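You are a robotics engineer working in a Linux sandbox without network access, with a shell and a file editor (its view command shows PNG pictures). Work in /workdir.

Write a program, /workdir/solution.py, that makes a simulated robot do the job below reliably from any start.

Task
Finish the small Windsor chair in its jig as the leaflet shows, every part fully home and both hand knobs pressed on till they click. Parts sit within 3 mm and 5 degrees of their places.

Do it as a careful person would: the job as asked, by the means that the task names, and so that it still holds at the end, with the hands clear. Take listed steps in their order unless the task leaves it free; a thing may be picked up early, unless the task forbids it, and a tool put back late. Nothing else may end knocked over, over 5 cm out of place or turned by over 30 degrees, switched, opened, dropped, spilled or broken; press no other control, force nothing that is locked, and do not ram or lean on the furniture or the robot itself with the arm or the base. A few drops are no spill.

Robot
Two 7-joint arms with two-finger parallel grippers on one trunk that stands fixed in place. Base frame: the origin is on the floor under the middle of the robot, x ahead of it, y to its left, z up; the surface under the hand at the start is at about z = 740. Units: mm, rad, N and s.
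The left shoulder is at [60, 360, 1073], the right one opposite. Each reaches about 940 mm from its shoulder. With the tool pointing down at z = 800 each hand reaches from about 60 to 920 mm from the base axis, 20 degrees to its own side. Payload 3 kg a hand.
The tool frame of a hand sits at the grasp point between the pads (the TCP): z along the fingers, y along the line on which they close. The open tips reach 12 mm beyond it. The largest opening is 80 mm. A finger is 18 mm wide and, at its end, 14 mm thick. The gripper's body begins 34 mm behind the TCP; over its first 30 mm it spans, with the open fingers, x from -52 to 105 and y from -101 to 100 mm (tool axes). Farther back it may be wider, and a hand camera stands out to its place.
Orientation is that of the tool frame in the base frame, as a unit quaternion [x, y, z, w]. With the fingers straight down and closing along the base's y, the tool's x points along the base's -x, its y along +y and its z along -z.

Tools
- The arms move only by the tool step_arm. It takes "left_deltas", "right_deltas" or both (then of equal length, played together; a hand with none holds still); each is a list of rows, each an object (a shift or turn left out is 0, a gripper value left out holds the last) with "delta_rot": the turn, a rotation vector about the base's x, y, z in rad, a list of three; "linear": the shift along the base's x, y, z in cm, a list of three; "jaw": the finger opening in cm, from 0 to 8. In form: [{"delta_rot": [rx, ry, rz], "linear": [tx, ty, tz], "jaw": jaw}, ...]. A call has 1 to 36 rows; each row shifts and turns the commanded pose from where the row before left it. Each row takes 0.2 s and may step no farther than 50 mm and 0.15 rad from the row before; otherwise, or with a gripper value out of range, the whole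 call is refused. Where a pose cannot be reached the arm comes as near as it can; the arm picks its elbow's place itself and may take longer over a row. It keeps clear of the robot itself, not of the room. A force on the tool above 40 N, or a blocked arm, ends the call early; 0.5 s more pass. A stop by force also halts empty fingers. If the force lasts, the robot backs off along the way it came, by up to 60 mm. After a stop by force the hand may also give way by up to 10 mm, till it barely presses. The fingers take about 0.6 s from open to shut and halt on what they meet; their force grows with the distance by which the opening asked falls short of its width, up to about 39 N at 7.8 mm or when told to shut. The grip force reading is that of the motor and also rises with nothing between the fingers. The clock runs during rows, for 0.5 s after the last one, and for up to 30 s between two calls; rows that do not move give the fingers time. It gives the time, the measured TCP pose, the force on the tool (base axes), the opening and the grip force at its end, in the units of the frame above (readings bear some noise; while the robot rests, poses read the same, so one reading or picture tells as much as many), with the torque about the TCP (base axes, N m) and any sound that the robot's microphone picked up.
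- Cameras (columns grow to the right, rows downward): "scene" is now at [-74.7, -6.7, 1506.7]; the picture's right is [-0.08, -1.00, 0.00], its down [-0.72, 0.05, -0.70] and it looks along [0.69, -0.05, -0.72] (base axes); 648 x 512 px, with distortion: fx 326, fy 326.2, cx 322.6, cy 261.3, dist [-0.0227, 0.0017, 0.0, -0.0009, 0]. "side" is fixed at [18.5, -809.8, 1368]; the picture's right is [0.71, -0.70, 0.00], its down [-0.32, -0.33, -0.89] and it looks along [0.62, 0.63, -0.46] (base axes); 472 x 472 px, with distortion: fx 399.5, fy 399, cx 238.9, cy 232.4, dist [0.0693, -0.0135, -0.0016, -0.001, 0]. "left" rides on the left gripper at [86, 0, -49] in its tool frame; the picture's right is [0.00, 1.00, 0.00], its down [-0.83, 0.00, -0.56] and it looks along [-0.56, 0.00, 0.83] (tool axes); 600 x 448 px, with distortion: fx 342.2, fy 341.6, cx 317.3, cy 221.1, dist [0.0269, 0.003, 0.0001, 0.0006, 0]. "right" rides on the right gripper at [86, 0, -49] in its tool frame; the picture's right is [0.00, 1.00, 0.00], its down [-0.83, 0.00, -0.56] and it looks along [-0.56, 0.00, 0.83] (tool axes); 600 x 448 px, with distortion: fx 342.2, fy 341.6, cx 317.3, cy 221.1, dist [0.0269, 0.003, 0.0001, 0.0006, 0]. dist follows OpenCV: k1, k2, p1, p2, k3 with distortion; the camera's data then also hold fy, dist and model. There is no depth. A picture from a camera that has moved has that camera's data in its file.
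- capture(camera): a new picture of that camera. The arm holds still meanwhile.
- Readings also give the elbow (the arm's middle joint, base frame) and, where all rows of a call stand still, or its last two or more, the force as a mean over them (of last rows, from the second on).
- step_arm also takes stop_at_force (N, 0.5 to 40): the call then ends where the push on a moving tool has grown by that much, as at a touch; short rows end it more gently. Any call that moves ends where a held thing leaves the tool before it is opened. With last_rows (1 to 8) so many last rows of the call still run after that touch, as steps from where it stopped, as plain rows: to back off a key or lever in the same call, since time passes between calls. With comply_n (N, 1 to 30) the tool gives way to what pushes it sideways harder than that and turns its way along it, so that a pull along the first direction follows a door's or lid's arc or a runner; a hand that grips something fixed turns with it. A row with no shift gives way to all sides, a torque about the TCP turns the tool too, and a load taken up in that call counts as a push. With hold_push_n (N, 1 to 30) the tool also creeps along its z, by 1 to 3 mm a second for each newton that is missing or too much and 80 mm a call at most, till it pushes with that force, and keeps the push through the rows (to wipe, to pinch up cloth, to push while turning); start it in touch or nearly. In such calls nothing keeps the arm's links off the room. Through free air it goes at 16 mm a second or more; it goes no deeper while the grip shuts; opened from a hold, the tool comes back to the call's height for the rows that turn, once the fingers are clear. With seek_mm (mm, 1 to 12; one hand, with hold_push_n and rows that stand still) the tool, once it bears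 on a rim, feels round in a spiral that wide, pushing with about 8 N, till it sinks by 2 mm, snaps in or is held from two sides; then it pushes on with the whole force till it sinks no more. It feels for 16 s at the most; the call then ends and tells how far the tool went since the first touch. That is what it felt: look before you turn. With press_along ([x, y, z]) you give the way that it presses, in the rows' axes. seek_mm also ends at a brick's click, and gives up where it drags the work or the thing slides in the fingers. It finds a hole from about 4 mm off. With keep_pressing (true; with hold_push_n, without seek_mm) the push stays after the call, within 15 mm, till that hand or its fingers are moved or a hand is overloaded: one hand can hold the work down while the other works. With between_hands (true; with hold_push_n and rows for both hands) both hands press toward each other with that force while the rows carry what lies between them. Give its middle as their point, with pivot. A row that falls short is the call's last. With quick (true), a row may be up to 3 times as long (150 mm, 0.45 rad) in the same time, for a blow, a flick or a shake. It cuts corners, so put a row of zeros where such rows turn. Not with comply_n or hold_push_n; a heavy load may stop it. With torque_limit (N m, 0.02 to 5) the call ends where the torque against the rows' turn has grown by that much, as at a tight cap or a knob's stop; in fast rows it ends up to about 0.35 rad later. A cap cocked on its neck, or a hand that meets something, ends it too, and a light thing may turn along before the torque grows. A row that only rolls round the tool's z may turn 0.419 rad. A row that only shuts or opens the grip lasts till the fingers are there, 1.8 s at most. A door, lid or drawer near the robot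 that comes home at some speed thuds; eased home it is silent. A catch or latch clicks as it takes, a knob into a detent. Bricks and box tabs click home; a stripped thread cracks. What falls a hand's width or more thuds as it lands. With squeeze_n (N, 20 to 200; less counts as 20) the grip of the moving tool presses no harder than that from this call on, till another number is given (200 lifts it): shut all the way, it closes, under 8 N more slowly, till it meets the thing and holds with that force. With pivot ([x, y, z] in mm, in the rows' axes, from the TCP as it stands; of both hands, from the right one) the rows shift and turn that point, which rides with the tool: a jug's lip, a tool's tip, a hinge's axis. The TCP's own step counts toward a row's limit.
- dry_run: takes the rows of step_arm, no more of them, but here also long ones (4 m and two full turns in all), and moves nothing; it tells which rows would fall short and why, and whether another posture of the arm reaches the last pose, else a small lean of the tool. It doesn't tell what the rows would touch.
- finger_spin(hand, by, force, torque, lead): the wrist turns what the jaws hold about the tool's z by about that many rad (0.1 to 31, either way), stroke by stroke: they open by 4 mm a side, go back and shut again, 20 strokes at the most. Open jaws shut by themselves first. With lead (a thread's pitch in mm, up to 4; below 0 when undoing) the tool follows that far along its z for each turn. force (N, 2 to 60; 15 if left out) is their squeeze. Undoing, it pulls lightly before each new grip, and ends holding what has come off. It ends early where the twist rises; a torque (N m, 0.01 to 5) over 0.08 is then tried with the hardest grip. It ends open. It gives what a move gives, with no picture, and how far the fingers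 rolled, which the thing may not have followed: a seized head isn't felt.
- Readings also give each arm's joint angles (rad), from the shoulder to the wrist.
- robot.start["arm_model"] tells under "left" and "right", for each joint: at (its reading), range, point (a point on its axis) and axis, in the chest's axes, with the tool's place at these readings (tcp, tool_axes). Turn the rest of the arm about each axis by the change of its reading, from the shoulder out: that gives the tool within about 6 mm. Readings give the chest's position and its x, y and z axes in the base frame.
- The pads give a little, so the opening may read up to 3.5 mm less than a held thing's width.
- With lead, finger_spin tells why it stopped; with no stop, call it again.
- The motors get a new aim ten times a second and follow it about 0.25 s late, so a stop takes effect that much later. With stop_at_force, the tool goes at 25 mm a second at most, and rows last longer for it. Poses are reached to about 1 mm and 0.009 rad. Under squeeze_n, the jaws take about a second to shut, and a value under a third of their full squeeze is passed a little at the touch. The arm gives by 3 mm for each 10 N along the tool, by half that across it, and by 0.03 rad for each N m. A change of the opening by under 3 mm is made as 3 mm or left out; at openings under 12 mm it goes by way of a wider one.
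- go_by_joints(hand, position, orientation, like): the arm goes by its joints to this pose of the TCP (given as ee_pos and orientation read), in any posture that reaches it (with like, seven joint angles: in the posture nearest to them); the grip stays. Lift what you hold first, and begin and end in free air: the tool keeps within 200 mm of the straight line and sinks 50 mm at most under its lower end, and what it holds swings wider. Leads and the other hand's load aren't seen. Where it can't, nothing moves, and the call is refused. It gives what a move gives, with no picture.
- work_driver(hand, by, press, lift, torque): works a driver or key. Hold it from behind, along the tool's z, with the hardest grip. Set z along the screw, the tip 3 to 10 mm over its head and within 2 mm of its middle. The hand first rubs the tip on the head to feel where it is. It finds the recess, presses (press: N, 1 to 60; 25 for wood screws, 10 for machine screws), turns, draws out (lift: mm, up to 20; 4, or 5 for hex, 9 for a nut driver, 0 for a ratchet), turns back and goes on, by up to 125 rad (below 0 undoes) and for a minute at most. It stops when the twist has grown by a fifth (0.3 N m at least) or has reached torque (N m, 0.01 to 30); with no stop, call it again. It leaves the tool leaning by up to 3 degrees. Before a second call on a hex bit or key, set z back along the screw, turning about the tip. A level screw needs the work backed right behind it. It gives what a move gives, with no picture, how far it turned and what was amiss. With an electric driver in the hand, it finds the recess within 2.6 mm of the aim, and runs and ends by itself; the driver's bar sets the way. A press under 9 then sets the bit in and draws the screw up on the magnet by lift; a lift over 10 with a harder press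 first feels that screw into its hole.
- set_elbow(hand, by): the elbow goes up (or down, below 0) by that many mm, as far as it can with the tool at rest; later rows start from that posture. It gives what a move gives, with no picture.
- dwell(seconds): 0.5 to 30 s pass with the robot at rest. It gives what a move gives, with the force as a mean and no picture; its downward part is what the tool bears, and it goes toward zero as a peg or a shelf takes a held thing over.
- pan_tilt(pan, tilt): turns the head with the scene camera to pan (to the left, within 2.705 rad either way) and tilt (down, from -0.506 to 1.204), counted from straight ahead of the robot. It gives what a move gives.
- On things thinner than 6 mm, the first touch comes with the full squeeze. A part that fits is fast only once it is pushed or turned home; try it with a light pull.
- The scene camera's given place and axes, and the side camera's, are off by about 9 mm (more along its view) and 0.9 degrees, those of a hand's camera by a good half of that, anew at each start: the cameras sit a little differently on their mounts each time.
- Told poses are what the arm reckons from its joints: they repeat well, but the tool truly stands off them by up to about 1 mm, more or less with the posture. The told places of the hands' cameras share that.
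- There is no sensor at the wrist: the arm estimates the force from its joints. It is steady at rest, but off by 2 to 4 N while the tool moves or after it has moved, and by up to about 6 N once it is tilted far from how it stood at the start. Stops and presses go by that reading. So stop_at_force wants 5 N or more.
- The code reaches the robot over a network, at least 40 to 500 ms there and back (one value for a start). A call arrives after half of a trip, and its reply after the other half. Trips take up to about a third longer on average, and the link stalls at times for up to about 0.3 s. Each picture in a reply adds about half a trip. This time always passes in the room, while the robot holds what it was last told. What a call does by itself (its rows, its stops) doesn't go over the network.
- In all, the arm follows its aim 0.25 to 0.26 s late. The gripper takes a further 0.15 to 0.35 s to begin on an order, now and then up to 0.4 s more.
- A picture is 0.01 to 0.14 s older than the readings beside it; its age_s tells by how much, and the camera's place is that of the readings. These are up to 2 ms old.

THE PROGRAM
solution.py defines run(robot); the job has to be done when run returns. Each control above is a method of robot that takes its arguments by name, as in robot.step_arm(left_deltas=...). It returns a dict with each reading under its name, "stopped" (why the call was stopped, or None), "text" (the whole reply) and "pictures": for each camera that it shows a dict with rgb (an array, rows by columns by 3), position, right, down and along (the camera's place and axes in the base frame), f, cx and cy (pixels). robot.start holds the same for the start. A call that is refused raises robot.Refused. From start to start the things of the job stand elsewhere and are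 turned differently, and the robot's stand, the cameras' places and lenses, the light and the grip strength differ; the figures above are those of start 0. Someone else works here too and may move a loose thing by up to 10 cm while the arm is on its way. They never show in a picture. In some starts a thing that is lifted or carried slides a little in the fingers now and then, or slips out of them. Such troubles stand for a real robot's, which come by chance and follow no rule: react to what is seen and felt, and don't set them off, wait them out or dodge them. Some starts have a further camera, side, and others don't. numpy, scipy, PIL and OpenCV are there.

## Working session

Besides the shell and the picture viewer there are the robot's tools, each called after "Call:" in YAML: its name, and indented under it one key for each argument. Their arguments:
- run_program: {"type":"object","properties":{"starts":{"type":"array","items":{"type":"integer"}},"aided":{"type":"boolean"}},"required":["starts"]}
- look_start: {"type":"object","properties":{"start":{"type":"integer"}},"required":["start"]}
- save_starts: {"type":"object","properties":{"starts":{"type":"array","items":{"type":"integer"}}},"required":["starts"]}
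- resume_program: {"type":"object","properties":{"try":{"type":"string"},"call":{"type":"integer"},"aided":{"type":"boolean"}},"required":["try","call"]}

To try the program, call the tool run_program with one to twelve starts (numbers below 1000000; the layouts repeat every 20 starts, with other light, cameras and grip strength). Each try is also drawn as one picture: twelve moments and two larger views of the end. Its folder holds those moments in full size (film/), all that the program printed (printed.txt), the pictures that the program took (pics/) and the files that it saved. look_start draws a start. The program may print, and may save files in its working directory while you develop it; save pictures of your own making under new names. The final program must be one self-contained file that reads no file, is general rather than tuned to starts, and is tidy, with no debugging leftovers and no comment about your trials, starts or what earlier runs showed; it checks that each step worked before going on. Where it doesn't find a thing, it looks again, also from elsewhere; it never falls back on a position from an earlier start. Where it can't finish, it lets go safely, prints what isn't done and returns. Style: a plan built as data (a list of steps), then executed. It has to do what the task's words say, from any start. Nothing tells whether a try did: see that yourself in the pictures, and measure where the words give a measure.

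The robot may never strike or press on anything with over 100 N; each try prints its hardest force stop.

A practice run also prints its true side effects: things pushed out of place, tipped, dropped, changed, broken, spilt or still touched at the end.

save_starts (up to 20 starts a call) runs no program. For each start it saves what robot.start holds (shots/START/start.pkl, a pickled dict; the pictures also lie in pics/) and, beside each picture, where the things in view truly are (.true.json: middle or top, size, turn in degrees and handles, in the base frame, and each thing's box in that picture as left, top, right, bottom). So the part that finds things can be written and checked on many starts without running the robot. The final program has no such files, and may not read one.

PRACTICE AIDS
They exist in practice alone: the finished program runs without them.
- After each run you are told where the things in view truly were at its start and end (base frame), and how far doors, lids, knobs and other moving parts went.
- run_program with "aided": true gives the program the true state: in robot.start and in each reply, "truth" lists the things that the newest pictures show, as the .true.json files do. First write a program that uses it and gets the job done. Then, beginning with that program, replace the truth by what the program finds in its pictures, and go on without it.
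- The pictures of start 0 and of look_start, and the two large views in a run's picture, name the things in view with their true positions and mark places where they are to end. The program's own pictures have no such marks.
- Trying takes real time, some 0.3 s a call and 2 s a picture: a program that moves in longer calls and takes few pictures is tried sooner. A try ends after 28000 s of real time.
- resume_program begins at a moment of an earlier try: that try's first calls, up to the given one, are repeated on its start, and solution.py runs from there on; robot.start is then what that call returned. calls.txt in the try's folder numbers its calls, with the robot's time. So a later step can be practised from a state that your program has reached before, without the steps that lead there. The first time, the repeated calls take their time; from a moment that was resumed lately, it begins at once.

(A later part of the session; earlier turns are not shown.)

```bash
cd /workdir && cat src/c_vision.py src/d_arm.py
```

```text
# ---------------------------------------------------------------- pictures

FAR = 1e6


class View:
    """A picture with its camera. base is the robot's frame; mount corrects the camera's told place."""

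    def __init__(self, picture, base=Pose(), mount=Pose()):
        self.rgb = picture["rgb"].astype(np.float32)
        u, _, vt = np.linalg.svd(np.array([picture["right"], picture["down"], picture["along"]], float).T)
        self.told = Pose(picture["position"], u @ vt)
        self.pose = base * self.told * mount
        self.focal = np.array([picture["f"], picture.get("fy", picture["f"])], float)
        self.centre = np.array([picture["cx"], picture["cy"]], float)
        self.dist = np.array(picture.get("dist", np.zeros(5)), float)
        self.depth = np.full(self.rgb.shape[:2], FAR, np.float32)

    def project(self, points, pose=None):
        q = (pose or self.pose).local(points)
        x, y = np.moveaxis(np.clip(q[..., :2] / np.maximum(q[..., 2:], 1e-3), -3, 3), -1, 0)
        r2 = np.minimum(x * x + y * y, 3)
        k1, k2, p1, p2, k3 = self.dist
        gain = 1 + r2 * (k1 + r2 * (k2 + r2 * k3))
        return self.centre + self.focal * np.stack([x * gain + 2 * p1 * x * y + p2 * (r2 + 2 * x * x),
                                                    y * gain + 2 * p2 * x * y + p1 * (r2 + 2 * y * y)], -1)

    def sample(self, image, pixels, smooth=cv2.INTER_LINEAR):
        pixels = np.asarray(pixels, np.float32)
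        return cv2.remap(image, pixels[..., 0], pixels[..., 1], smooth, borderMode=cv2.BORDER_REPLICATE)

    def shows(self, points):
        """Which points lie in the picture with nothing known in front of them."""
        pixels, depth = self.project(points), self.pose.local(points)[..., 2]
        height, width = self.depth.shape
        inside = ((pixels > 3) & (pixels < (width - 4, height - 4))).all(-1) & (depth > 20)
        u, v = np.moveaxis(np.where(inside[..., None], pixels, 0).round().astype(int), -1, 0)
        return inside & (depth < self.depth[v, u])

    def behind(self, things, rim=2, ahead=0.0):
        """This view without what lies behind the given (shape, pose) pairs, or up to so far ahead of them."""
        faces = np.concatenate([pose(s.contour(pose.local(self.pose.p))[1])
                                for shape, pose in things for s in shape.solids] + [np.zeros((0, 4, 3))])
        corners = self.pose.local(faces)
        order = [k for k in np.argsort(-corners[..., 2].mean(1)) if corners[k, :, 2].min() > 5]
        index = np.full(self.depth.shape, -1, np.int32)
        for k, face in zip(order, self.project(faces[order]).round().astype(np.int32)):
            cv2.fillConvexPoly(index, face, int(k))
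        v, u = np.nonzero(index >= 0)
        rays = (np.c_[u, v] - self.centre) / self.focal
        rays = np.c_[rays / (1 + self.dist[0] * (rays ** 2).sum(1, keepdims=True)), np.ones(len(u))]
        normals, k = np.cross(corners[:, 2] - corners[:, 0], corners[:, 3] - corners[:, 1]), index[v, u]
        reach = (normals * corners[:, 0]).sum(1)[k] / np.minimum((normals[k] * rays).sum(1), -1e-9)
        depth = np.full_like(self.depth, FAR)
        depth[v, u] = np.clip(reach, corners[..., 2].min(1)[k], corners[..., 2].max(1)[k]) - ahead
        view = copy.copy(self)
        view.depth = np.minimum(self.depth, cv2.erode(depth, np.ones((2 * rim + 1,) * 2, np.uint8)))
        return view

    def outline(self, shape, pose, spacing=2.0):
        """Points on the thing's silhouette (in its own frame) and the outward directions there (in the picture)."""
        contours = [s.contour(pose.local(self.pose.p)) for s in shape.solids]
        edges, faces = (np.concatenate(c) for c in zip(*contours))
        ends = self.project(pose(edges))
        along = ends[:, 1] - ends[:, 0]
        reached = np.r_[0, np.cumsum(np.linalg.norm(along, axis=1))]
        marks = np.interp(np.arange(spacing / 2, reached[-1], max(spacing, reached[-1] / 600)),
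                          reached, np.arange(len(reached)))
        index, share = marks.astype(int), (marks % 1)[:, None]
        points = edges[index, 0] * (1 - share) + edges[index, 1] * share
        normals = unit(along[index]) @ np.array([[0, 1], [-1, 0]])
        pixels = self.project(pose(points))
        keep = self.shows(pose(points))
        if keep.any():
            corner = pixels[keep].min(0) - 4
            mask = np.zeros((3 * (pixels[keep].max(0) + 4 - corner)).astype(int)[::-1], np.uint8)
            for face in (3 * (self.project(pose(faces)) - corner)).round().astype(np.int32):
                cv2.fillConvexPoly(mask, face, 1)
            u, v = (3 * (pixels[keep] + 1.2 * normals[keep] - corner)).round().astype(int).T
            keep[keep] = mask[v, u] == 0
        return points[keep], normals[keep]

    def edges(self, shape, pose, reach):
        """Seeks the thing's edge across its silhouette: points, directions, pixels found and their weights."""
        points, normals = self.outline(shape, pose)
        if len(points) == 0:
            return points, normals, normals, np.zeros(0)
        pixels = self.project(pose(points))
        steps = np.arange(-reach - 2, reach + 2.01, 0.25)
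        across = pixels[:, None] + steps[:, None] * normals[:, None]
        aside = normals[:, None] @ np.array([[0, 0.8], [-0.8, 0]])
        colours = sum(self.sample(self.rgb, across + k * aside, cv2.INTER_CUBIC) for k in (-1, 0, 1)) / 3
        fall = -4 * ndimage.gaussian_filter1d(colours, 2.5, axis=1, order=1, mode="nearest")
        strength = np.linalg.norm(fall, axis=2) if reach < 1.6 else fall @ unit(shape.tint)
        peaks = (strength >= np.roll(strength, 1, 1)) & (strength > np.roll(strength, -1, 1))
        score = np.where(peaks & (np.abs(steps) <= reach), strength, 0) * np.exp(-0.5 * (steps / reach) ** 2)
        rows, best = np.arange(len(points)), np.clip(score.argmax(1), 1, len(steps) - 2)
        a, b, c = (strength[rows, best + k] for k in (-1, 0, 1))
        offset = steps[best] + 0.125 * np.clip((c - a) / np.maximum(2 * b - a - c, 1e-6), -1, 1)
        weight = np.where(score[rows, best] > 0, np.clip((b - 1.5) / 5, 0, 1), 0)
        return points, normals, pixels + offset[:, None] * normals, weight


FLAT = (30, 30, 0.01, 1e-5, 1e-5, 0.5)
FREE = (30, 30, 30, 0.5, 0.5, 0.5)


def misfit(view, pose, edges):
    points, normals, found, weight = edges
    return ((view.project(pose(points)) - found) * normals).sum(1) * np.sqrt(weight)


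def fit(shape, pose, views, freedom=FLAT, reach=6.0, frame=None):
    """Moves a shape onto its edges in the views. Gives its pose and the share of its silhouette that is confirmed.

    freedom says how far it may be off: mm along, then rad about, the axes of the frame."""
    frame = frame or Pose(pose.p)
    inside, d = frame.inverse() * pose, np.zeros(6)

    def moved(q):
        return frame * Pose().nudged(q * freedom) * inside

    for r in [r for r in (reach, reach * 0.7, reach * 0.45) if r > 2] + [2, 2, 1.5, 1.2]:
        found = [(v, v.edges(shape, moved(d), r)) for v in views]
        if sum(e[3].sum() for _, e in found) < 5:
            return pose, 0.0

        def errors(q):
            at = moved(q)
            return np.concatenate([misfit(v, at, e) for v, e in found])

        jacobian = np.stack([errors(d + 1e-4 * k) for k in np.eye(6)], 1) / 1e-4 - errors(d)[:, None] / 1e-4
        for _ in range(4):
            e0 = errors(d)
            weighted = jacobian.T / (1 + (e0 / (0.25 * r)) ** 2) / r ** 2
            d = d - np.linalg.solve(weighted @ jacobian + np.eye(6), weighted @ e0 + d)
    return moved(d), support(shape, moved(d), views)


def best_fit(shape, guesses, views, freedom, reach=5.0):
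    return max((fit(shape, guess, views, freedom, reach) for guess in guesses), key=lambda f: f[1])


def support(shape, pose, views):
    """The share of a thing's silhouette that lies on edges in the views."""
    hits = []
    for view in views:
        points, normals, found, weight = view.edges(shape, pose, 1.5)
        hits.append(weight * (np.abs(((view.project(pose(points)) - found) * normals).sum(1)) < 0.9))
    hits = np.concatenate(hits)
    return float(hits.sum() / max(len(hits), 15))


def search(stencil, views, area, yaws, cell=2.5, count=1):
    """Where a thing's level outlines best match the views: a list of (score, pose), the best first.

    stencil holds (polygon, tint) pairs, area is (x from, x to, y from, y to)."""
    xs, ys = np.arange(area[0], area[1], cell), np.arange(area[2], area[3], cell)
    layers = {}
    for polygon, tint in stencil:
        closed = np.vstack([polygon, polygon[:1]]) if len(polygon) > 2 else np.asarray(polygon, float)
        reached = np.r_[0, np.cumsum(np.linalg.norm(np.diff(closed, axis=0), axis=1))]
        marks = np.interp(np.linspace(0, reached[-1], int(reached[-1] / 1.5) + 1, endpoint=False),
                          reached, np.arange(len(reached)))
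        index = marks.astype(int)
        along = closed[index + 1] - closed[index]
        layers.setdefault((round(float(closed[0, 2]), 1), tint), []).append(
            np.hstack([closed[index] + along * (marks % 1)[:, None], np.cross(unit(along), Z)]))
    layers = {key: np.concatenate(value) for key, value in layers.items()}
    radius = int(max(np.linalg.norm(v[:, :2], axis=1).max() for v in layers.values()) / cell) + 2
    size = [cv2.getOptimalDFTSize(len(a) + 2 * radius) for a in (ys, xs)]
    grid = np.stack(np.meshgrid(area[0] + cell * (np.arange(size[1]) - radius),
                                area[2] + cell * (np.arange(size[0]) - radius)), -1)
    fields = {key: fft.rfft2(slopes(views, grid, *key)) for key in layers}
    total = sum(len(v) for v in layers.values())
    best, best_yaw = np.full((len(ys), len(xs)), -1.0), np.zeros((len(ys), len(xs)))
    for yaw in yaws:
        spectrum = 0
        for key, marks in layers.items():
            column, row, _ = (np.round(marks[:, :3] @ about(Z, yaw).T / cell).astype(int) + radius).T
            kernel = np.zeros((2, *size), np.float32)
            for k, weights in enumerate((marks[:, 3:] @ about(Z, yaw).T).T[:2]):
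                np.add.at(kernel[k], (row, column), weights / total)
            spectrum = spectrum + (fields[key] * np.conj(fft.rfft2(kernel))).sum(0)
        score = fft.irfft2(spectrum, size)[:len(ys), :len(xs)]
        best_yaw[score > best] = yaw
        best = np.maximum(best, score)
    found = []
    for _ in range(count):
        row, column = np.unravel_index(best.argmax(), best.shape)
        found.append((float(best[row, column]), level(xs[column], ys[row], 0, best_yaw[row, column])))
        best[np.hypot(xs - xs[column], ys[:, None] - ys[row]) < 15] = -1
    return found


def slopes(views, grid, height, tint):
    """The direction in which a tint falls off, over a level grid, as a mean of the views that show each place."""
    points = np.dstack([grid, np.full(grid.shape[:2], height)])
    total, seen = 0, 0
    for view in views:
        pixels = view.project(points)
        image = cv2.GaussianBlur(np.sqrt(view.rgb) @ np.float32(unit(tint)), (0, 0), 0.7)
        flat = cv2.GaussianBlur(view.sample(image, pixels), (0, 0), 0.7)
        fall = -np.array(np.gradient(flat)[::-1])
        shown = view.shows(points)
        total = total + shown * fall / (np.hypot(*fall) + 0.12)
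        seen = seen + shown
    return (total / np.maximum(seen, min(len(views), 1.5))).astype(np.float32)


# ---------------------------------------------------------------- hands

CAMERA = Pose((86, 0, -49), np.array([[0, 1, 0], [-0.8264, 0, -0.5631], [-0.5631, 0, 0.8264]]).T)
BODY = np.array([[(-21, 21), (-102, 102), (-66, -34)], [(-32, 32), (-104, 104), (-112, -66)],
                 [(-53, -20), (-17, 17), (-82, -42)], [(76, 109), (-15, 15), (-82, -47)],
                 [(20, 80), (-8, 8), (-97, -62)], [(-45, 45), (-26, 26), (-295, -105)],
                 [(-36, 36), (-36, 36), (-295, -105)], [(-26, 26), (-45, 45), (-295, -105)],
                 [(-28, 28), (0, 92), (-148, -108)]], float)
WRIST_RADIUS = 68.0
WRIST = Shape([lathe([(-WRIST_RADIUS, WRIST_RADIUS), (WRIST_RADIUS, WRIST_RADIUS)], sides=12)], spacing=20)


def hand_boxes(opening):
    """The hand as blocks in its tool frame: two finger tips, two finger roots, then the body."""
    w = opening / 2
    return np.concatenate([[[(-9, 9), (w, w + 14), (-12, 12)], [(-9, 9), (-w - 14, -w), (-12, 12)],
                            [(-10, 10), (w + 6, w + 26), (-34, -12)], [(-10, 10), (-w - 26, -w - 6), (-34, -12)]], BODY])


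@cache
def hand_shape(opening):
    return Shape([box(*b) for b in hand_boxes(opening)], spacing=14)


def aimed(target, azimuth, elevation, distance, aside=0.0, ahead=0.0):
    """The tool pose from which the hand's camera looks down at a target."""
    R = hand_axes(azimuth, 55.7 - elevation)
    eye = np.asarray(target, float) - R @ CAMERA.R @ (aside, ahead, distance)
    return Pose(eye - R @ CAMERA.p, R)


class Trouble(Exception):
    """Something didn't go as planned."""


class Lost(Trouble):
    """A part isn't where it was thought to be."""


@dataclass
class Load:
    """What a hand holds: the thing, its pose in the tool's frame and its width between the fingers."""
    thing: object
    pose: Pose
    width: float


class Hand:
    """One arm with its gripper and camera. All poses are in the seat's frame, in which the robot stands at base."""

    def __init__(self, robot, side, readings):
        self.robot, self.side, self.readings = robot, side, readings
        self.sign = 1 if side == "left" else -1
        self.base, self.mount = Pose(), Pose()
        self.load = None

    def reading(self, name):
        return np.array(self.readings[f"{self.side}_{name}"], float)

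    @property
    def pose(self):
        return self.base * Pose(self.reading("ee_pos"), Rotation.from_quat(self.reading("orientation")).as_matrix())

    @property
    def opening(self):
        return float(self.reading("opening"))

    @property
    def force(self):
        return self.base.R @ self.reading("contact_force")

    @property
    def shoulder(self):
        return self.base((60, 360 * self.sign, 1073))

    @property
    def shape(self):
        return hand_shape(round(self.opening))

    def azimuth(self, pose):
        """The hand's heading, counted so that the wrist's end stops don't lie between any two of them."""
        middle = bearing(pose.p - self.shoulder) - 45 * self.sign
        return middle + wrap(bearing(pose.R[:, 1]) - 90 - middle)

    def wrist(self, pose):
        """Where the wrist is in this pose, and the forearm's direction, with the elbow up."""
        z, shoulder = pose.R[:, 2], self.shoulder
        flange = pose.p - 207 * z
        out = unit((flange - shoulder) * (1, 1, 0))
        across = unit(out - z * (out @ z))
        for _ in range(3):
            line = flange - 88 * across - shoulder
            length = np.clip(np.linalg.norm(line), 150, 719)
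            bend = np.arccos((length ** 2 + 392.8 ** 2 - 326.6 ** 2) / (2 * length * 392.8)) + 0.2116
            forearm = turn(unit(np.cross(Z, line)) * bend) @ unit(line)
            across = unit(forearm - z * (forearm @ z) + 0.3 * across)
        return flange - 88 * across, forearm

    def strain(self, pose):
        """How near the arm is to its limits in this pose: 0 is at ease, over 1 out of reach."""
        wrist, forearm = self.wrist(pose)
        line = wrist - self.shoulder
        length, twist = np.linalg.norm(line), self.sign * (self.azimuth(pose) - bearing(pose.p - self.shoulder))
        raised = np.cross(pose.R[:, 2], forearm) @ unit(np.cross(Z, line))
        return max(0, (length - 650) / 55, (330 - length) / 80, (twist - 75) / 32, (-165 - twist) / 32,
                   (raised + 0.1) / 0.6, (330 - self.base.local(pose.p)[0]) / 110)

    def between(self, here, there, pace=45.0):
        """Evenly spaced poses that lead from here to there."""
        a, b = self.azimuth(here), self.azimuth(there)
        first = about(Z, -a) @ here.R
        rest = Rotation.from_matrix(about(Z, -b) @ there.R @ first.T).as_rotvec()
        angle = np.hypot(np.radians(b - a), np.linalg.norm(rest)) + min(np.radians(abs(b - a)), abs(rest[2]))
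        n = int(max(np.linalg.norm(there.p - here.p) / pace, angle / (0.003 * min(pace, 45)))) + 1
        return [Pose(here.p + s * (there.p - here.p), about(Z, a + s * (b - a)) @ turn(s * rest) @ first)
                for s in np.arange(1, n + 1) / n]

    def through(self, poses, pace=45.0):
        path = [self.pose]
        for there in poses:
            if np.linalg.norm(path[-1].to(there) * (1, 1, 1, 200, 200, 200)) > 0.05:
                path += self.between(path[-1], there, pace)
        return path

    def row(self, step):
        return {"linear": list(step[:3] @ self.base.R / 10), "delta_rot": list(step[3:] @ self.base.R)}

    def call(self, control, **arguments):
        reply = getattr(self.robot, control)(**arguments)
        self.readings.update(reply)
        counted(self, control, reply)  #D
        return reply

    def play(self, rows, **options):
        for first in range(0, len(rows), 36):
            reply = self.call("step_arm", **{f"{self.side}_deltas": rows[first:first + 36]}, **options)
            if self.load and self.opening < 0.5 * self.load.width:
                raise Lost(f"the {self.load.thing.kind.name} slipped out of the fingers")
            if reply["stopped"]:
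                break
        return reply

    def go(self, *poses, pace=45.0, jaw=None):
        """Moves through the poses at pace mm a row and makes sure that the hand has arrived."""
        path = self.through(poses, pace)
        rows = [self.row(a.to(b)) for a, b in zip(path, path[1:])] + [self.row(np.zeros(6))]
        if jaw is not None:
            rows[0]["jaw"] = jaw / 10
        reply = self.play(rows)
        off = self.pose.to(path[-1])
        if reply["stopped"] or np.linalg.norm(off[:3]) > 8 or np.linalg.norm(off[3:]) > 0.08:
            raise Trouble(f"the {self.side} hand didn't arrive: {reply['stopped'] or 'out of reach'}")

    def shift(self, by, pace=45.0, **options):
        """Shifts the hand without turning it."""
        n = int(np.linalg.norm(by) / pace) + 1
        return self.play([self.row(np.r_[by, 0, 0, 0] / n)] * n, **options)

    def settle(self, target, point=(0, 0, 0), within=0.35):
        """Shifts the hand till a point that rides with it is at the target."""
        for _ in range(3):
            off = target - self.pose(point)
            if np.linalg.norm(off * (1, 1, 0.4)) < within:
                break
            self.shift(off)

    def grip(self, opening, **options):
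        return self.play([{"jaw": opening / 10}], **options)

    def look(self):
        view = View(self.call("capture", camera=self.side)["pictures"][self.side], self.base, self.mount)
        return view.behind([(Shape(self.shape.solids[:4]), self.pose)], 5)
```

```bash
cd /workdir && cat src/e_cal.py src/f_plan.py src/g_shop.py
```

```text
def calibrate(views):
    """From several pictures of the four leg ends: how the camera sits on its mount, and where the robot stands."""
    scale = np.array([5, 5, 10, 0.01, 0.01, 0.01, 20, 20, 20, 0.001, 0.001, 0.1])
    found = []
    for view in views:
        _, guess = search(DISCS.stencil(2, 0), [view], (-45, 45, -45, 45), np.arange(-10, 11, 2), 1.5)[0]
        seat, _ = fit(DISCS, guess, [view], (10, 10, 15, 0.02, 0.02, 0.05), 8)
        seat, share = fit(DISCS, seat, [view], FREE, 3)
        if share > 0.6:
            found.append((view, view.project(seat(LEG_ENDS))))
    if len(found) < 5:
        raise Trouble("the leg ends on the seat can't be made out")
    guess = found[0][0].told * found[0][0].pose.inverse()

    def solution(q):
        return Pose().nudged(q[:6] * scale[:6]), guess.nudged(q[6:] * scale[6:])

    def errors(q):
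        mount, seat = solution(q)
        return np.concatenate([(v.project(seat(LEG_ENDS), v.told * mount) - seen).ravel() / 0.5
                               for v, seen in found] + [q])
    solved = least_squares(errors, np.zeros(12), loss="soft_l1")
    if np.median(np.abs(solved.fun)) > 1.5:
        raise Trouble("the pictures of the seat don't agree")
    mount, seat = solution(solved.x)
    return mount, seat.inverse()


# ---------------------------------------------------------------- planning

ROOMY = 25.0


@dataclass(eq=False)
class Thing:
    """Something on the bench. Parts have a kind, and a holder while they stand in the rack or the block."""
    shape: Shape
    pose: Pose
    kind: Kind = None
    holder: object = None
    home: bool = False
    measured: bool = False


@dataclass
class Grasp:
    """How a hand takes a thing and sets it in: the thing's pose at both ends, as turned for this hold."""
    hand: Hand
    thing: Thing
    hold: Hold
    start: Pose
    goal: Pose


def cheapest(options, extra):
    """Of (cost, item) pairs, the one that is best once extra(item, budget) is added; the item is None if all are barred."""
    best = (np.inf, None)
    for cost, item in sorted(options, key=lambda option: option[0]):
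        if cost >= best[0]:
            break
        total = cost + extra(item, best[0] - cost)
        if total < best[0]:
            best = (total, item)
    return best


def effort(hand, poses):
    strain = max(hand.strain(pose) for pose in poses)
    return 3 * strain ** 2 if strain < 1 else np.inf


def crowding(gap):
    return (max(0, 20 - gap) / 8) ** 2 if gap > 5 else np.inf


class Room:
    """The space round a hand, given by points on all that it must keep clear of."""

    def __init__(self, hand, things):
        self.hand = hand
        self.points = np.concatenate([pose(shape.points) for shape, pose in things])
        self.tree = cKDTree(self.points)

    def gap(self, pose, opening):
        """How far the hand stays from everything; the fingers need less room, so their gap counts more."""
        boxes = hand_boxes(opening)
        middles, halves = boxes.mean(2), np.diff(boxes)[..., 0] / 2
        lowest = pose(middles)[:, 2] - halves @ np.abs(pose.R[2])
        q = pose.local(self.points[self.points[:, 2] > lowest.min() - 2 * ROOMY]).astype(np.float32)
        q = q[(np.abs(q - (28, 0, -140)) < (81 + ROOMY, 104 + ROOMY, 155 + ROOMY)).all(1)]
        outside = np.maximum(np.abs(q[:, None] - middles) - halves, 0)
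        gaps = np.minimum(np.sqrt((outside ** 2).sum(2).min(0, initial=1e4)), lowest - BENCH + 4)
        wrist = self.tree.query(self.hand.wrist(pose)[0], distance_upper_bound=2 * WRIST_RADIUS)[0] - WRIST_RADIUS
        return min(2.5 * gaps[:4].min(), gaps[4:].min(), wrist)

    def loaded_gap(self, pose, opening):
        gap, load = self.gap(pose, opening), self.hand.load
        if load:
            points = (pose * load.pose)(load.thing.shape.points[::3])
            gap = min(gap, self.tree.query(points, distance_upper_bound=2 * ROOMY)[0].min(), points[:, 2].min() - BENCH)
        return gap

    def blocked(self, eye, targets):
        """The share of the lines of sight that pass close by something."""
        lines = [target + unit(eye - target) * np.arange(25, np.linalg.norm(eye - target), 5)[:, None] for target in targets]
        return np.mean([self.tree.query(line, distance_upper_bound=9)[0].min() < 9 for line in lines])

    def route(self, goal, opening):
        """A short way to the goal that keeps its distance: up, across (perhaps round the front) and down."""
        hand, here = self.hand, self.hand.pose
        ends = [(end.p, 0.8 * self.loaded_gap(end, opening) - 1) for end in (here, goal)]
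        strain = max(1.0, hand.strain(here) + 0.1)

        def fault(way, budget):
            worst = 0
            for pose in hand.through(way, 20)[1:]:
                wanted = min([ROOMY] + [gap + 0.25 * np.linalg.norm((pose.p - end)[:2]) for end, gap in ends])
                gap = self.loaded_gap(pose, opening)
                worst = max(worst, 150 * (wanted - gap), 2000 * (hand.strain(pose) - strain))
                if worst > budget or gap < 0.5 * wanted:
                    return np.inf
            return worst

        options = []
        for height in np.arange(min(here.p[2], goal.p[2]), 430, 30):
            first, last = (end.shifted(max(0, height - end.p[2]) * Z) for end in (here, goal))
            across = hand.between(first, last)
            for detour in (0 * X, -80 * X, 80 * hand.sign * Y - 80 * X, 160 * hand.sign * Y - 80 * X):
                way = [first, across[(len(across) - 1) // 2].shifted(detour), last, goal]
                options.append((np.linalg.norm(np.diff([here.p] + [w.p for w in way], axis=0), axis=1).sum(), way))
        return cheapest(options, fault)[1]

    def vantage(self, targets, azimuth, elevation, distance, aside=0.0, firm=1.0, sight=None):
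        """A pose from which the hand sees the targets, as near to the wish as can be; firm weighs the azimuth."""
        targets = np.reshape(targets, (-1, 3))
        options = [((firm * a / 35) ** 2 + ((e - elevation) / 15) ** 2 + 6 * (d - 1), (azimuth + a, e, d * distance))
                   for a in range(-170, 180, 10) for e in elevation + np.arange(-50, 51, 10) if 12 < e < 92
                   for d in (1, 1.15, 1.3, 1.6, 2)]

        def trouble(option, budget):
            pose = aimed(targets.mean(0), *option, aside)
            cost = effort(self.hand, [pose])
            if cost > budget or self.gap(pose, 80) < ROOMY:
                return np.inf
            return cost + 5 * (sight or self).blocked(pose(CAMERA.p), targets)

        option = cheapest(options, trouble)[1]
        if option is None:
            raise Trouble(f"the {self.hand.side} hand finds no place to look from")
        return aimed(targets.mean(0), *option, aside)


def rise(kind, pose, hold):
    """How far a hand must go up from its hold till the fingers are well over the part."""
    return max(40, pose(kind.shape.points)[:, 2].max() - (pose * hold.tool).p[2] + 35)


def plan_grasp(things, rooms, home):
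    """The best way to take one of the things to its home, with any hand that has a room."""
    kind = things[0].kind

    def best_end(room, pose, hold, stroke, spins):
        heights = np.arange(0, stroke + rise(kind, pose, hold) + 1, 20)

        def crowded(spun, budget):
            worst = 0
            for height in heights:
                worst = max(worst, crowding(room.gap((spun * hold.tool).shifted(height * Z), hold.width + 12)))
                if worst > budget:
                    return np.inf
            return worst

        options = []
        for spun in (pose * level(0, 0, 0, spin) for spin in spins):
            tool = spun * hold.tool
            if abs(tool.R[2, 1]) < 0.15 and tool.R[2, 2] < -0.4:
                twist = wrap(room.hand.azimuth(tool) - bearing(tool.p - room.hand.shoulder))
                options.append((effort(room.hand, [tool, tool.shifted(heights[-1] * Z)]) + (twist / 120) ** 2, spun))
        return cheapest(options, crowded)

    ends, found = {}, {}

    def both_ends(option, budget):
        hand, thing, hold = option
        if (hand, hold) not in ends:
            ends[hand, hold] = best_end(rooms[hand, thing], home, hold, kind.stroke, kind.spins)
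        placing, goal = ends[hand, hold]
        if placing >= budget:
            return np.inf
        taking, start = best_end(rooms[hand, thing], thing.pose, hold, 0, kind.spins)
        found[option] = Grasp(hand, thing, hold, start, goal)
        return placing + taking

    options = [(hold.cost + np.linalg.norm(thing.pose.p - home.p) / 1000 + 0.5 * (hand.sign * thing.pose.p[1] < 0),
                (hand, thing, hold)) for hand, thing in rooms if thing in things for hold in kind.holds]
    cost, option = cheapest(options, both_ends)
    if option is None:
        raise Trouble(f"no hand can take the {kind.name} to its place")
    found[option].cost = cost  #D
    return found[option]


# ---------------------------------------------------------------- the workshop

BENCH_HEIGHT = 740.0
BENCH_AREA = (-260, 300, -640, 480)
ALL_ROUND, HALF_ROUND = range(0, 360, 3), range(-90, 90, 3)
PROPPED = (30, 30, 8, 0.06, 0.06, 0.3)

# Views as (azimuth from the shoulder's bearing, elevation, distance, aside), mirrored for the right hand.
SEAT_VIEWS = [(40, 56, 230, 0), (40, 56, 260, 100), (40, 56, 260, -100), (60, 45, 220, 0), (10, 30, 230, 0),
              (10, 85, 210, 0), (-30, 70, 200, 0), (-40, 35, 230, 0), (-85, 55, 220, 0)]
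# Views as (x, y, azimuth, elevation, distance), likewise; each further list is for what the one before didn't show.
BENCH_VIEWS = [[(-110, 60, -20, 75, 400), (40, 260, 0, 75, 460), (0, 260, -70, 65, 440), (-60, 400, 0, 75, 440)],
               [(120, 120, -80, 70, 420), (-150, 250, 20, 80, 380), (-60, 100, -40, 45, 480), (100, 380, -20, 60, 440)]]


class Workshop:
    """Both hands and all that is known of the bench."""

    def __init__(self, robot):
        self.robot = robot
        readings = dict(robot.start)
        self.hands = [Hand(robot, side, readings) for side in ("left", "right")]
        self.things = [Thing(SEAT, Pose()), Thing(JIG, Pose())]

    def other(self, hand):
        return self.hands[hand is self.hands[0]]

    def loose(self, kind):
        return [thing for thing in self.things if thing.kind is kind and not thing.home]

    def standing(self, *without):
        held = [hand.load.thing for hand in self.hands if hand.load]
        return [(t.shape, t.pose) for t in self.things if t not in without and t not in held]

    def room(self, hand, *without, also=()):
        other = self.other(hand)
        wrist = (WRIST, Pose(other.wrist(other.pose)[0]))
        return Room(hand, self.standing(*without) + [(other.shape, other.pose), wrist] + list(also))

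    def travel(self, hand, goal, jaw=None):
        """Takes a hand to the goal on a clear way, sending the other one aside if there is none."""
        opening = max(hand.opening, jaw or 0)
        way = self.room(hand).route(goal, opening)
        if way is None and not self.other(hand).load:
            self.park(self.other(hand))
            way = self.room(hand).route(goal, opening)
        if way is None:
            raise Trouble(f"there is no clear way for the {hand.side} hand")
        hand.go(*way, pace=35 if hand.load else 45, jaw=jaw)

    def park(self, hand):
        goal = hand.base * Pose((450, 450 * hand.sign, 1150), hand_axes(0))
        hand.go(*(self.room(hand).route(goal, hand.opening) or [hand.pose.shifted(80 * Z), goal]))

    def look(self, hand):
        """A picture from where the hand is, without what the other hand hides."""
        other = self.other(hand)
        return keep(hand.look().behind([(other.shape, other.pose)], 4), hand)  #R return hand.look().behind([(other.shape, other.pose)], 4)

    def look_at(self, hand, targets, azimuth, elevation, distance, aside=0.0, without=()):
        sight = Room(hand, [t for t in self.standing(*without) if t[0] is not UNEXPLORED] + [(DISCS, Pose(BENCH * Z))])
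        self.travel(hand, self.room(hand).vantage(targets, azimuth, elevation, distance, aside, sight=sight), jaw=80)
        return self.look(hand)

    def bare(self, views, *without, ahead=0.0):
        """The views without what the known things hide, but for the given ones."""
        return [view.behind([t for t in self.standing(*without) if t[0] is not UNEXPLORED], ahead=ahead) for view in views]

    # ------------------------------------------------------------ finding things

    def find_seat(self):
        """Places the seat roughly from the head's camera, then finely from each hand's."""
        for hand in self.hands:
            hand.go(Pose((450, 450 * hand.sign, 1150), hand_axes(0)))
        height = BENCH_HEIGHT - BENCH
        for pan in (None, 0.0, 0.35, -0.35):
            if pan is not None:
                self.hands[0].call("pan_tilt", pan=pan, tilt=0.75)
            view = View(self.hands[0].call("capture", camera="scene")["pictures"]["scene"])
            score, seat = search(SEAT.stencil(2, height) + DISCS.stencil(2, height), [view],
                                 (300, 850, -400, 400), range(-30, 31, 3))[0]
            note("seat", score, ps(seat))  #D
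            if score > 0.45:
                break
        else:
            raise Trouble("the seat isn't to be seen")
        for hand in self.hands:
            hand.base = seat.shifted(height * Z).inverse()
        self.things.append(Thing(UNEXPLORED, Pose()))

    def calibrate(self, hand):
        ahead = bearing(-hand.shoulder)
        views = [self.look_at(hand, (0, 0, 0), ahead + azimuth * hand.sign, *rest) for azimuth, *rest in SEAT_VIEWS]
        hand.mount, hand.base = calibrate(views)
        note("calibrated", ps(hand.base.inverse()), hand.mount.to(Pose()))  #D

    def seek(self, shape, views, stencil, yaws, height=0.0, freedom=FLAT, area=BENCH_AREA):
        """Places where a shape may lie on the bench, as (how well it matches, pose), the likeliest first."""
        found = []
        for score, guess in search(stencil, views, area, yaws, count=5):
            pose, share = fit(shape, guess.shifted((BENCH + height) * Z), views, freedom)
            found.append((0.5 * (share + score), pose))
        found.sort(key=lambda f: -f[0])
        note("seek", [(round(s, 2), np.round(p.p).astype(int).tolist(), round(p.yaw)) for s, p in found[:3]])  #D
        return found

    def seek_bow(self, kind, views):
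        height, freedom = (8, PROPPED) if kind is RAIL else (0, FLAT)
        return self.seek(kind.shape, views, kind.shape.stencil(3, BENCH + height), ALL_ROUND, height, freedom)

    def seek_holder(self, shape, contents, views):
        """Places of a rack or block, judged by how well its parts show there too."""
        def filled(pose):
            return np.mean([fit(kind.shape, pose * spot, views, FLAT, 3)[1] for kind, spot in contents[::2]])

        places = [pose * level(0, 0, 0, spin) for _, pose in self.seek(shape, views, shape.stencil(2, BENCH), HALF_ROUND)[:3]
                  for spin in (0, 180)]
        return sorted(((filled(pose), pose) for pose in places), key=lambda f: -f[0])

    def take_stock(self, views):
        """Notes the large things that the views show, each hiding its place from the next."""
        for kind in (RAIL, CREST):
            match, pose = self.seek_bow(kind, self.bare(views, ahead=30))[0]
            note(kind.name, match)  #D
            if match < 0.6:
                raise Lost(f"the {kind.name} isn't to be seen")
            self.things.append(Thing(kind.shape, pose, kind))
        for shape, contents in ((BLOCK, IN_BLOCK), (RACK, IN_RACK)):
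            match, pose = self.seek_holder(shape, contents, self.bare(views, ahead=30))[0]
            note(contents[0][0].name, match, ps(pose))  #D
            if match < 0.45:
                raise Lost(f"the {contents[0][0].name}s aren't to be seen")
            holder = Thing(shape, pose)
            self.things += [holder] + [Thing(kind.shape, pose * spot, kind, holder) for kind, spot in contents]
        foot = [(np.array([[0, 210, BENCH], [0, -210, BENCH]]), WHITE)]
        score, pose = search(foot, self.bare(views, ahead=30), (130, 400, -500, 400), range(-45, 46, 2))[0]
        note("leaflet", score, ps(pose))  #D
        if score > 0.6:
            self.things.append(Thing(LEAFLET, pose.shifted(BENCH * Z)))
        for shape, outline, yaws in ((OTHER_KIT, Shape(OTHER_KIT.solids[:1], WALNUT), HALF_ROUND), (REST, REST, ALL_ROUND)):
            match, pose = self.seek(outline, self.bare(views, ahead=30), outline.stencil(2, BENCH), yaws)[0]
            if match > 0.3:
                self.things.append(Thing(shape, pose))
        for match, pose in self.seek(KNOB.shape, self.bare(views, ahead=30), KNOB.shape.stencil(3, BENCH), [0]):
            if match > 0.6 and all(np.linalg.norm(pose.p - knob.pose.p) > 15 for knob in self.loose(KNOB)):
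                self.things.append(Thing(KNOB.shape, level(*pose.p), KNOB))
        if len(self.loose(KNOB)) < 2:
            raise Lost("the hand knobs aren't both to be seen")

    def survey(self):
        """Looks over the bench from both hands, and notes the parts and all else that stands there."""
        self.find_seat()
        known, views = self.things[:2], []
        for attempt, wishes in enumerate(BENCH_VIEWS):
            for hand in self.hands:
                if attempt == 0:
                    self.calibrate(hand)
                views += [self.look_at(hand, (x, y * hand.sign, BENCH), azimuth * hand.sign, *rest, without=known)
                          for x, y, azimuth, *rest in wishes]
                self.park(hand)
            self.things = list(known)
            try:
                return self.take_stock(views)
            except Lost as missing:
                self.things, trouble = known + [Thing(UNEXPLORED, Pose())], missing
        raise trouble

    def inspect(self, hand, things):
        """Measures things that stand together from close by, from two sides."""
        points = np.concatenate([thing.pose(thing.shape.points) for thing in things])
        middle, size = (points.min(0) + points.max(0)) / 2, np.ptp(points, axis=0).max()
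        ahead = bearing(middle - hand.shoulder)
        targets = middle + 0.3 * size * np.array([X, -X, Y, -Y])
        views = [self.look_at(hand, targets, ahead + aside * hand.sign, 55, 150 + 0.55 * size, without=things)
                 for aside in (35, -35)]
        shares = []
        for thing in things:
            pose, share = fit(thing.shape, thing.pose, self.bare(views, thing), PROPPED if thing.kind is RAIL else FLAT, 5)
            note("inspect", thing.kind.name, share, ps(pose), pose.p - thing.pose.p, [v.tag for v in views])  #D
            shares.append(share)
            if share > 0.5:
                thing.pose, thing.measured = pose, True
        return min(shares) > 0.5
```

```bash
cd /workdir && cat src/h_job.py src/z_dbg.py x6.py mk.sh res.sh dev.py last.sh
```

```text
# ---------------------------------------------------------------- the job

HOVER = 20.0


@dataclass
class Step:
    name: str
    kind: Kind
    home: Pose


def steps(kind, places, height):
    return [Step(f"{kind.name} {k + 1} of {len(places)}", kind, Pose(place + height * Z)) for k, place in enumerate(places)]


PLAN = (steps(WEDGE, LEG_ENDS, -13) + steps(LONG, LONG_HOLES, -18) + steps(SHORT, SHORT_HOLES, -18)
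        + steps(POST, POST_HOLES, -18) + steps(RAIL, [0 * Z], 56) + steps(KNOB, POST_HOLES, 69)
        + steps(CREST, [0 * Z], 145))


class Joiner(Workshop):
    """Takes the parts one by one and sets them in."""

    worker = None

    def plan(self, step):
        things = self.loose(step.kind)
        rooms = {(hand, thing): Room(hand, self.standing(thing)) for hand in self.hands for thing in things}
        return plan_grasp(things, rooms, step.home)

    def choose(self, step):
        """Picks the part and the grasp for a step, once that part has been seen from close by."""
        while True:
            grasp = self.plan(step)
            thing = grasp.thing
            self.make_way(grasp.hand)
            if thing.measured:
                return grasp
            group = [t for t in self.things if t.holder is thing.holder and not t.home] if thing.holder else [thing]
            self.inspect(grasp.hand, group)
            if not thing.measured:
                raise Lost(f"the {thing.kind.name} isn't where it was")

    def make_way(self, hand):
        """Sends the other hand aside if it was the one at work till now."""
        if self.worker is self.other(hand):
            self.park(self.worker)
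        self.worker = hand

    def post_watcher(self, grasp):
        """Puts the other hand where it sees the part, over its place, from the side."""
        hand, watcher, kind = grasp.hand, self.other(grasp.hand), grasp.thing.kind
        hover = grasp.goal.shifted((kind.stroke + HOVER) * Z)
        tool = grasp.goal * grasp.hold.tool
        working = [(shape, pose.shifted(height * Z)) for height in np.linspace(0, kind.stroke + 70, 4)
                   for shape, pose in [(hand_shape(45), tool), (WRIST, Pose(hand.wrist(tool)[0]))]]
        points = hover(kind.shape.points)
        middle, extent = points.mean(0), np.ptp(points, axis=0)
        targets = [middle + share * extent * Z for share in (-0.45, -0.2, 0.1)]
        sight = Room(watcher, self.standing(grasp.thing) + [(hand_shape(round(grasp.hold.width)), hover * grasp.hold.tool)])
        facing = bearing(middle - watcher.shoulder) - 45 * watcher.sign
        azimuth = min((hand.azimuth(tool) + aside for aside in (90, -90)), key=lambda a: abs(wrap(a - facing)))
        pose = self.room(watcher, also=working).vantage(targets, azimuth, 22, 290, sight=sight)
        if np.linalg.norm(watcher.pose.to(pose) * (1, 1, 1, 200, 200, 200)) > 5:
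            self.travel(watcher, pose, jaw=80)

    def take(self, grasp):
        hand, thing, hold = grasp.hand, grasp.thing, grasp.hold
        up = rise(thing.kind, grasp.start, hold) * Z
        self.travel(hand, (grasp.start * hold.tool).shifted(up), jaw=hold.width + 14)
        self.post_watcher(grasp)
        view = self.look(hand)
        seen, share = fit(thing.shape, grasp.start, self.bare([view], thing), (3, 3, 1, 0.003, 0.003, 0.01), 8)
        off = seen.p - grasp.start.p
        note("before grip", share, off, view.tag)  #D
        if share < 0.45 or np.linalg.norm(off) > 5:
            raise Lost(f"the {thing.kind.name} isn't where it was")
        across = hand.pose.R[:, 1]
        start = grasp.start.shifted(across * (off @ across))
        tool = start * hold.tool
        top = start(thing.shape.points)[:, 2].max() - tool.p[2] + 18
        hand.shift(tool.p + top * Z - hand.pose.p)
        hand.settle(tool.p + top * Z, within=0.6)
        if hand.shift(tool.p - hand.pose.p, 5, stop_at_force=8)["stopped"] and hand.pose.p[2] > tool.p[2] + 3:
            hand.shift(up)
            raise Lost(f"the fingers met something on their way to the {thing.kind.name}")
        hand.grip(0)
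        st(hand, "gripped")  #D
        if not hold.width - 4 < hand.opening < hold.width + 2:
            hand.grip(hold.width + 14)
            hand.shift(up)
            raise Lost(f"the fingers missed the {thing.kind.name}")
        pose = hand.pose.inverse() * start
        hand.load = Load(thing, pose.shifted(-Y * pose(hold.tool.p)[1]), hand.opening)
        thing.holder = None
        hand.shift(40 * Z, 10)
        st(hand, "lifted")  #D

    def anchored(self, view):
        """The view with its camera set right by the leg ends, where it shows them."""
        seat, share = fit(DISCS, Pose(), [view.behind([(t.shape, t.pose) for t in self.things if t.home])],
                          (1, 1, 0.01, 1e-5, 1e-5, 1e-5), 3, Pose(0 * Z, view.pose.R))
        note("  anchor", share, seat.p, view.tag)  #D
        if share > 0.6 and np.linalg.norm(seat.p) < 2.5:
            view = copy.copy(view)
            view.pose = seat.inverse() * view.pose
        return view

    def watch(self, hand, thing):
        """Pictures of a thing on or over the chair from both hands."""
        views = [self.look(h) for h in (hand, self.other(hand))]
        held = [(thing.shape, hand.pose * hand.load.pose)] if hand.load else []
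        corrected = [self.anchored(view.behind(held, 4)) for view in views]
        for view, other in zip(views, corrected):
            view.pose = other.pose
        return self.bare(views, thing)

    def sight_load(self, hand):
        """Measures how the part sits in the fingers, where it may have slid down."""
        thing = hand.load.thing
        views, expected = self.watch(hand, thing), hand.pose * hand.load.pose
        spin = 1e-5 if thing.kind.spins is ROUND else 0.03
        pose, share = best_fit(thing.shape, [expected.shifted(-drop * Z) for drop in (0, 4, 8, 12, 17, 22)], views,
                               (4, 4, 4, 0.05, 0.05, spin))
        note("in hand", share, ps(pose), "moved", expected.to(pose) * (1, 1, 1, 57, 57, 57), [support(thing.shape, pose, [v]) for v in views])  #D
        if share > 0.45:
            hand.load.pose = hand.pose.inverse() * pose

    def line_up(self, hand, hover):
        """Brings the held part exactly over its place."""
        for _ in range(3):
            self.sight_load(hand)
            pose = hand.pose * hand.load.pose
            if hand.load.thing.kind.spins is ROUND:
                hover = Pose(hover.p, swing(pose.R[:, 2], Z) @ pose.R)
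            off = pose.to(hover)
            if np.linalg.norm(off[3:]) > 0.008:
                hand.go(hover * hand.load.pose.inverse(), pace=15)
            hand.settle(hover.p, hand.load.pose.p)
            if np.linalg.norm(off[:2]) < 3 and np.linalg.norm(off[3:]) < 0.04:
                return

    def press_in(self, hand, goal):
        """Lowers the held part into its place and pushes it home; tells whether it went in."""
        kind = hand.load.thing.kind

        def proud():
            return (hand.pose * hand.load.pose).p[2] - goal.p[2]

        hand.shift(-(proud() + 2) * Z, 3, stop_at_force=10)
        note("lowered", proud(), hand.force)  #D
        for feel in ({}, {"seek_mm": 4}):
            rows = 6 + int(max(0, proud()) / 2.5) * (not feel)
            hand.play([{}] * min(rows, 36), hold_push_n=kind.push, press_along=[0, 0, -1], **feel)
            note("pushed", feel, proud(), hand.force, hand.opening)  #D
            if proud() < kind.stroke - 7:
                return True
        return False

    def put(self, grasp):
        hand, thing, kind = grasp.hand, grasp.thing, grasp.thing.kind
        hover = grasp.goal.shifted((kind.stroke + HOVER) * Z)
        self.travel(hand, hover * hand.load.pose.inverse())
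        for _ in range(3):
            self.line_up(hand, hover)
            if self.press_in(hand, grasp.goal):
                break
            hand.shift(HOVER * Z, 10)
        else:
            raise Trouble(f"the {kind.name} won't go in")
        width, hand.load = hand.load.width, None
        thing.pose = grasp.goal
        hand.grip(width + 10)
        hand.shift(rise(kind, grasp.goal, grasp.hold) * Z, 20)
        views = self.watch(hand, thing)
        pose, share = best_fit(thing.shape, [grasp.goal.shifted(h * Z) for h in (0, 4, 8)], views, (3, 3, 4, 0.03, 0.03, 0.01))
        note("set", share, ps(pose), "off", pose.p - grasp.goal.p)  #D
        thing.home = True

    def do(self, step):
        grasp = self.choose(step)
        tool = grasp.hold.tool  #D
        note("==", step.name, grasp.hand.side, "cost", grasp.cost, "tilt", round(angle_between(tool.R[:, 2], -Z)), tool.p, "az",  #D
             round(grasp.hand.azimuth(grasp.start * tool)), round(grasp.hand.azimuth(grasp.goal * tool)))  #D
        self.take(grasp)
        self.put(grasp)


import pickle, time, os
np.set_printoptions(suppress=True, linewidth=200, precision=2)
DBG = dict(calls=0, t=0.0, pics=0, log=None, quiet=False)
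def ps(p): return '%s yaw %.1f lean %s' % (np.round(p.p, 1), p.yaw, np.round(np.degrees(p.R[:2, 2]), 1))
def note(*a):
    line = '[%d %.0fs cpu%.0f] ' % (DBG['calls'], DBG['t'], time.process_time()) + ' '.join(('%.2f' % x) if isinstance(x, float) else str(x) for x in a)
    if DBG['log'] == 'print': print(line); return
    with open('log.txt', 'a') as f: f.write(line.replace('np.float64', '') + '\n')
def counted(h, control, r):
    DBG['calls'] += 1; DBG['t'] = r.get('t', DBG['t'])
    if control == 'capture': return
    e = h.reading('elbow')
    if e[2] < 1100 and control == 'step_arm' and abs(e[2] - DBG.get(h.side, 0)) > 30: note('  elbow', h.side, e, h.reading('joint angles')); DBG[h.side] = e[2]
    extra = [l for l in r['text'].split('\n') if l.strip() and not l.startswith(('t:', 'left_', 'right_', 'chest', 'head', 'left joints', 'right joints', 'truth'))]
    if extra or r.get('stopped'): note('  !', h.side, control, h.pose.p, 'F', h.force, 'open', h.opening, str(extra).replace('the force on the tool changed by as much as was asked; the commanded pose now lies on the row\'s line, as far along as the tool got','FORCE')[:330])
def st(h, tag=''): note(tag, h.side, h.pose.p, 'F', h.force, 'T', h.reading('wrist_torque'), 'open', h.opening)
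def pk(p): return (p.p, p.R)
def keep(v, h, tag=''):
    d = dict(v.__dict__, rgb=cv2.imencode('.png', v.rgb.astype(np.uint8))[1], pose=pk(v.pose), told=pk(v.told), depth=cv2.imencode('.png', np.minimum(v.depth, 65000).astype(np.uint16))[1], hand=pk(h.pose), opening=h.opening, side=h.side)
    v.tag = 'p%03d' % DBG['calls']
    pickle.dump(d, open(v.tag + '.pkl', 'wb')); return v
def truth(h, name):
    return [(np.round(h.base(t['centre']), 1).tolist(), t['yaw'], t['tilt']) for t in h.readings.get('truth', []) if name in t['name']]
SHAPES = dict(SEAT=SEAT, JIG=JIG, RACK=RACK, BLOCK=BLOCK, REST=REST, LEAFLET=LEAFLET, OTHER_KIT=OTHER_KIT, UNEXPLORED=UNEXPLORED)
KINDS = dict(WEDGE=WEDGE, LONG=LONG, SHORT=SHORT, POST=POST, RAIL=RAIL, KNOB=KNOB, CREST=CREST)
SHAPES.update({k: v.shape for k, v in KINDS.items()})
def sname(t): return [k for k, v in SHAPES.items() if v is t.shape][0]
def save_state(shop, tag=None):
    s = dict(calls=DBG['calls'], tag=tag, readings={k: v for k, v in shop.hands[0].readings.items() if k not in ('pictures', 'arm_model')}, hands=[(pk(h.base), pk(h.mount)) for h in shop.hands],
             things=[(sname(t), pk(t.pose), shop.things.index(t.holder) if t.holder in shop.things else None, t.home) for t in shop.things], measured=[t.measured for t in shop.things], worker=[getattr(shop, 'worker', None) is h for h in shop.hands])
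    pickle.dump(s, open('state%03d.pkl' % DBG['calls'], 'wb')); note('STATE', tag)
def load_state(shop, f):
    s = pickle.load(open(f, 'rb')); DBG['calls'] = s['calls']
    rd = shop.hands[0].readings
    for k, v in s['readings'].items(): rd.setdefault(k, v)
    for h, (b, m) in zip(shop.hands, s['hands']): h.base, h.mount = Pose(*b), Pose(*m)
    shop.things = [Thing(SHAPES[n], Pose(*p), KINDS.get(n), None, home) for n, p, _, home in s['things']]
    for t, (_, _, k, _) in zip(shop.things, s['things']): t.holder = None if k is None else shop.things[k]
    for t, m in zip(shop.things, s.get('measured', [])): t.measured = m
    for h, w in zip(shop.hands, s.get('worker', [0, 1])):
        if w: shop.worker = h
    return s
import traceback
def run(robot):
    shop=Joiner(robot)
    try:
        shop.survey(); save_state(shop,0)
        for k,step in enumerate(PLAN):
            shop.do(step); save_state(shop,k+1)
    except Exception as e:
        print('TROUBLE',step.name,e); note('TROUBLE',traceback.format_exc()[-600:])
#!/bin/bash
cat /workdir/src/[a-y]_*.py /workdir/src/z_dbg.py $1 > /workdir/solution.py
#!/bin/bash
# res.sh <run dir> <steps done> : builds a solution that resumes from that state; prints the call number
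n=$(grep "STATE $2\$" runs/$1/log.txt | tail -1 | sed 's/\[\([0-9]*\) .*/\1/')
f=$(printf "/workdir/runs/$1/state%03d.pkl" $n)
cat > /tmp/xr.py <<F
import traceback
def run(robot):
    shop=Joiner(robot); load_state(shop,'$f')
    try:
        for k,step in list(enumerate(PLAN))[$2:${3:-99}]:
            shop.do(step); save_state(shop,k+1)
    except Exception as e:
        print('TROUBLE',step.name,e); note('TROUBLE',traceback.format_exc()[-600:])
F
./mk.sh /tmp/xr.py; echo call $n
import pickle,glob,sys,time,os
_src=''.join(open(f).read() for f in sorted(glob.glob('/workdir/src/[a-z]_*.py')))
open('/tmp/all_src.py','w').write(_src)
exec(compile(_src,'/tmp/all_src.py','exec'))
np.set_printoptions(suppress=True,linewidth=200,precision=2)
def ld(f):
    r=pickle.load(open(f,'rb')); return list(r['pictures'].values())[0] if 'pictures' in r else r
DBG['log']='print'
def ps_(p): return '%s yaw %.2f z-axis %s'%(np.round(p.p,2),p.yaw,np.round(np.degrees(p.R[:2,2]),2))
def overlay(v,items,s=4,pad=15):
    px=[v.project(p(sh.points)) for sh,p in items]; px=np.concatenate(px); H,W=v.rgb.shape[:2]
    a=np.clip(px.min(0)-pad,0,[W-9,H-9]).astype(int); b=np.clip(px.max(0)+pad,a+8,[W,H]).astype(int)
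    im=cv2.resize(np.clip(v.rgb[a[1]:b[1],a[0]:b[0],::-1],0,255).astype(np.uint8),None,fx=s,fy=s,interpolation=cv2.INTER_CUBIC)
    for sh,p in items:
        P,n,f,w=v.edges(sh,p,1.5)
        for q,ww,g in zip(v.project(p(P)),w,f):
            cv2.circle(im,tuple(np.round(((q-a+.5)*s-.5)*8).astype(int).tolist()),8,(0,255,0) if ww>.5 and np.linalg.norm(q-g)<.9 else (0,0,255),-1,cv2.LINE_AA,3)
    return im[::-1,::-1]
def sheet(ims,out,width=1600):
    rows=[[]]
    for i in ims:
        i=i[:,:width]
        if rows[-1] and sum(j.shape[1] for j in rows[-1])+i.shape[1]>width: rows.append([])
        rows[-1].append(i)
    R=[]
    for r in rows:
        h=max(i.shape[0] for i in r); x=np.hstack([np.pad(i,((0,h-i.shape[0]),(0,0),(0,0))) for i in r]); R.append(x)
    w=max(x.shape[1] for x in R)
    cv2.imwrite(out,np.vstack([np.pad(x,((0,0),(0,w-x.shape[1]),(0,0))) for x in R]))
def lv(f):
    d=pickle.load(open(f,'rb')); v=View.__new__(View); v.__dict__.update(d); v.rgb=(cv2.imdecode(v.rgb,-1) if v.rgb.ndim<3 else v.rgb).astype(np.float32); v.pose=Pose(*d['pose']); v.told=Pose(*d['told'])
    if 'hidden' in d: v.depth=np.where(d['hidden']>0,50,FAR).astype(np.float32)
    else: v.depth=cv2.imdecode(v.depth,-1).astype(np.float32); v.hand=Pose(*v.hand)
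    return v
def ortho(v,z,area,res):
    P=np.stack(np.broadcast_arrays(np.arange(area[1],area[0],-res)[:,None],np.arange(area[3],area[2],-res)[None],z),-1)
    uv=v.project(P); return (v.sample(v.rgb,uv)*v.shows(P)[...,None]).astype(np.uint8)[:,:,::-1].copy()

class FakeRobot:
    start={}
def shop_at(f):
    sh=Workshop(FakeRobot()); load_state(sh,f); return sh
def rgb(v): return v.rgb.astype(np.uint8)[::-1,::-1,::-1]
def cost(shape,pose,views):
    e=[]
    for v in views:
        E=v.edges(shape,pose,1.5); r=((v.project(pose(E[0]))-E[2])*E[1]).sum(1); e.append(np.minimum(r*r,1)*E[3]+(1-E[3]))
    return np.concatenate(e).mean()
def tune(make,p0,pose,views,step,freedom=FLAT):
    p=np.array(p0,float)
    for it in range(3):
        for k in range(len(p)):
            c=[]
            for d in (-2,-1,0,1,2):
                q=p.copy(); q[k]+=d*step[k]/(1+it); sh=make(*q); po,_=fit(sh,pose,views,freedom,reach=3); c.append((cost(sh,po,views),d,q,po))
            _,_,p,pose=min(c,key=lambda c:c[:2])
    return p,round(float(cost(make(*p),pose,views)),2),ps(pose)
#!/bin/bash
ls -d /workdir/runs/* | tail -1
```

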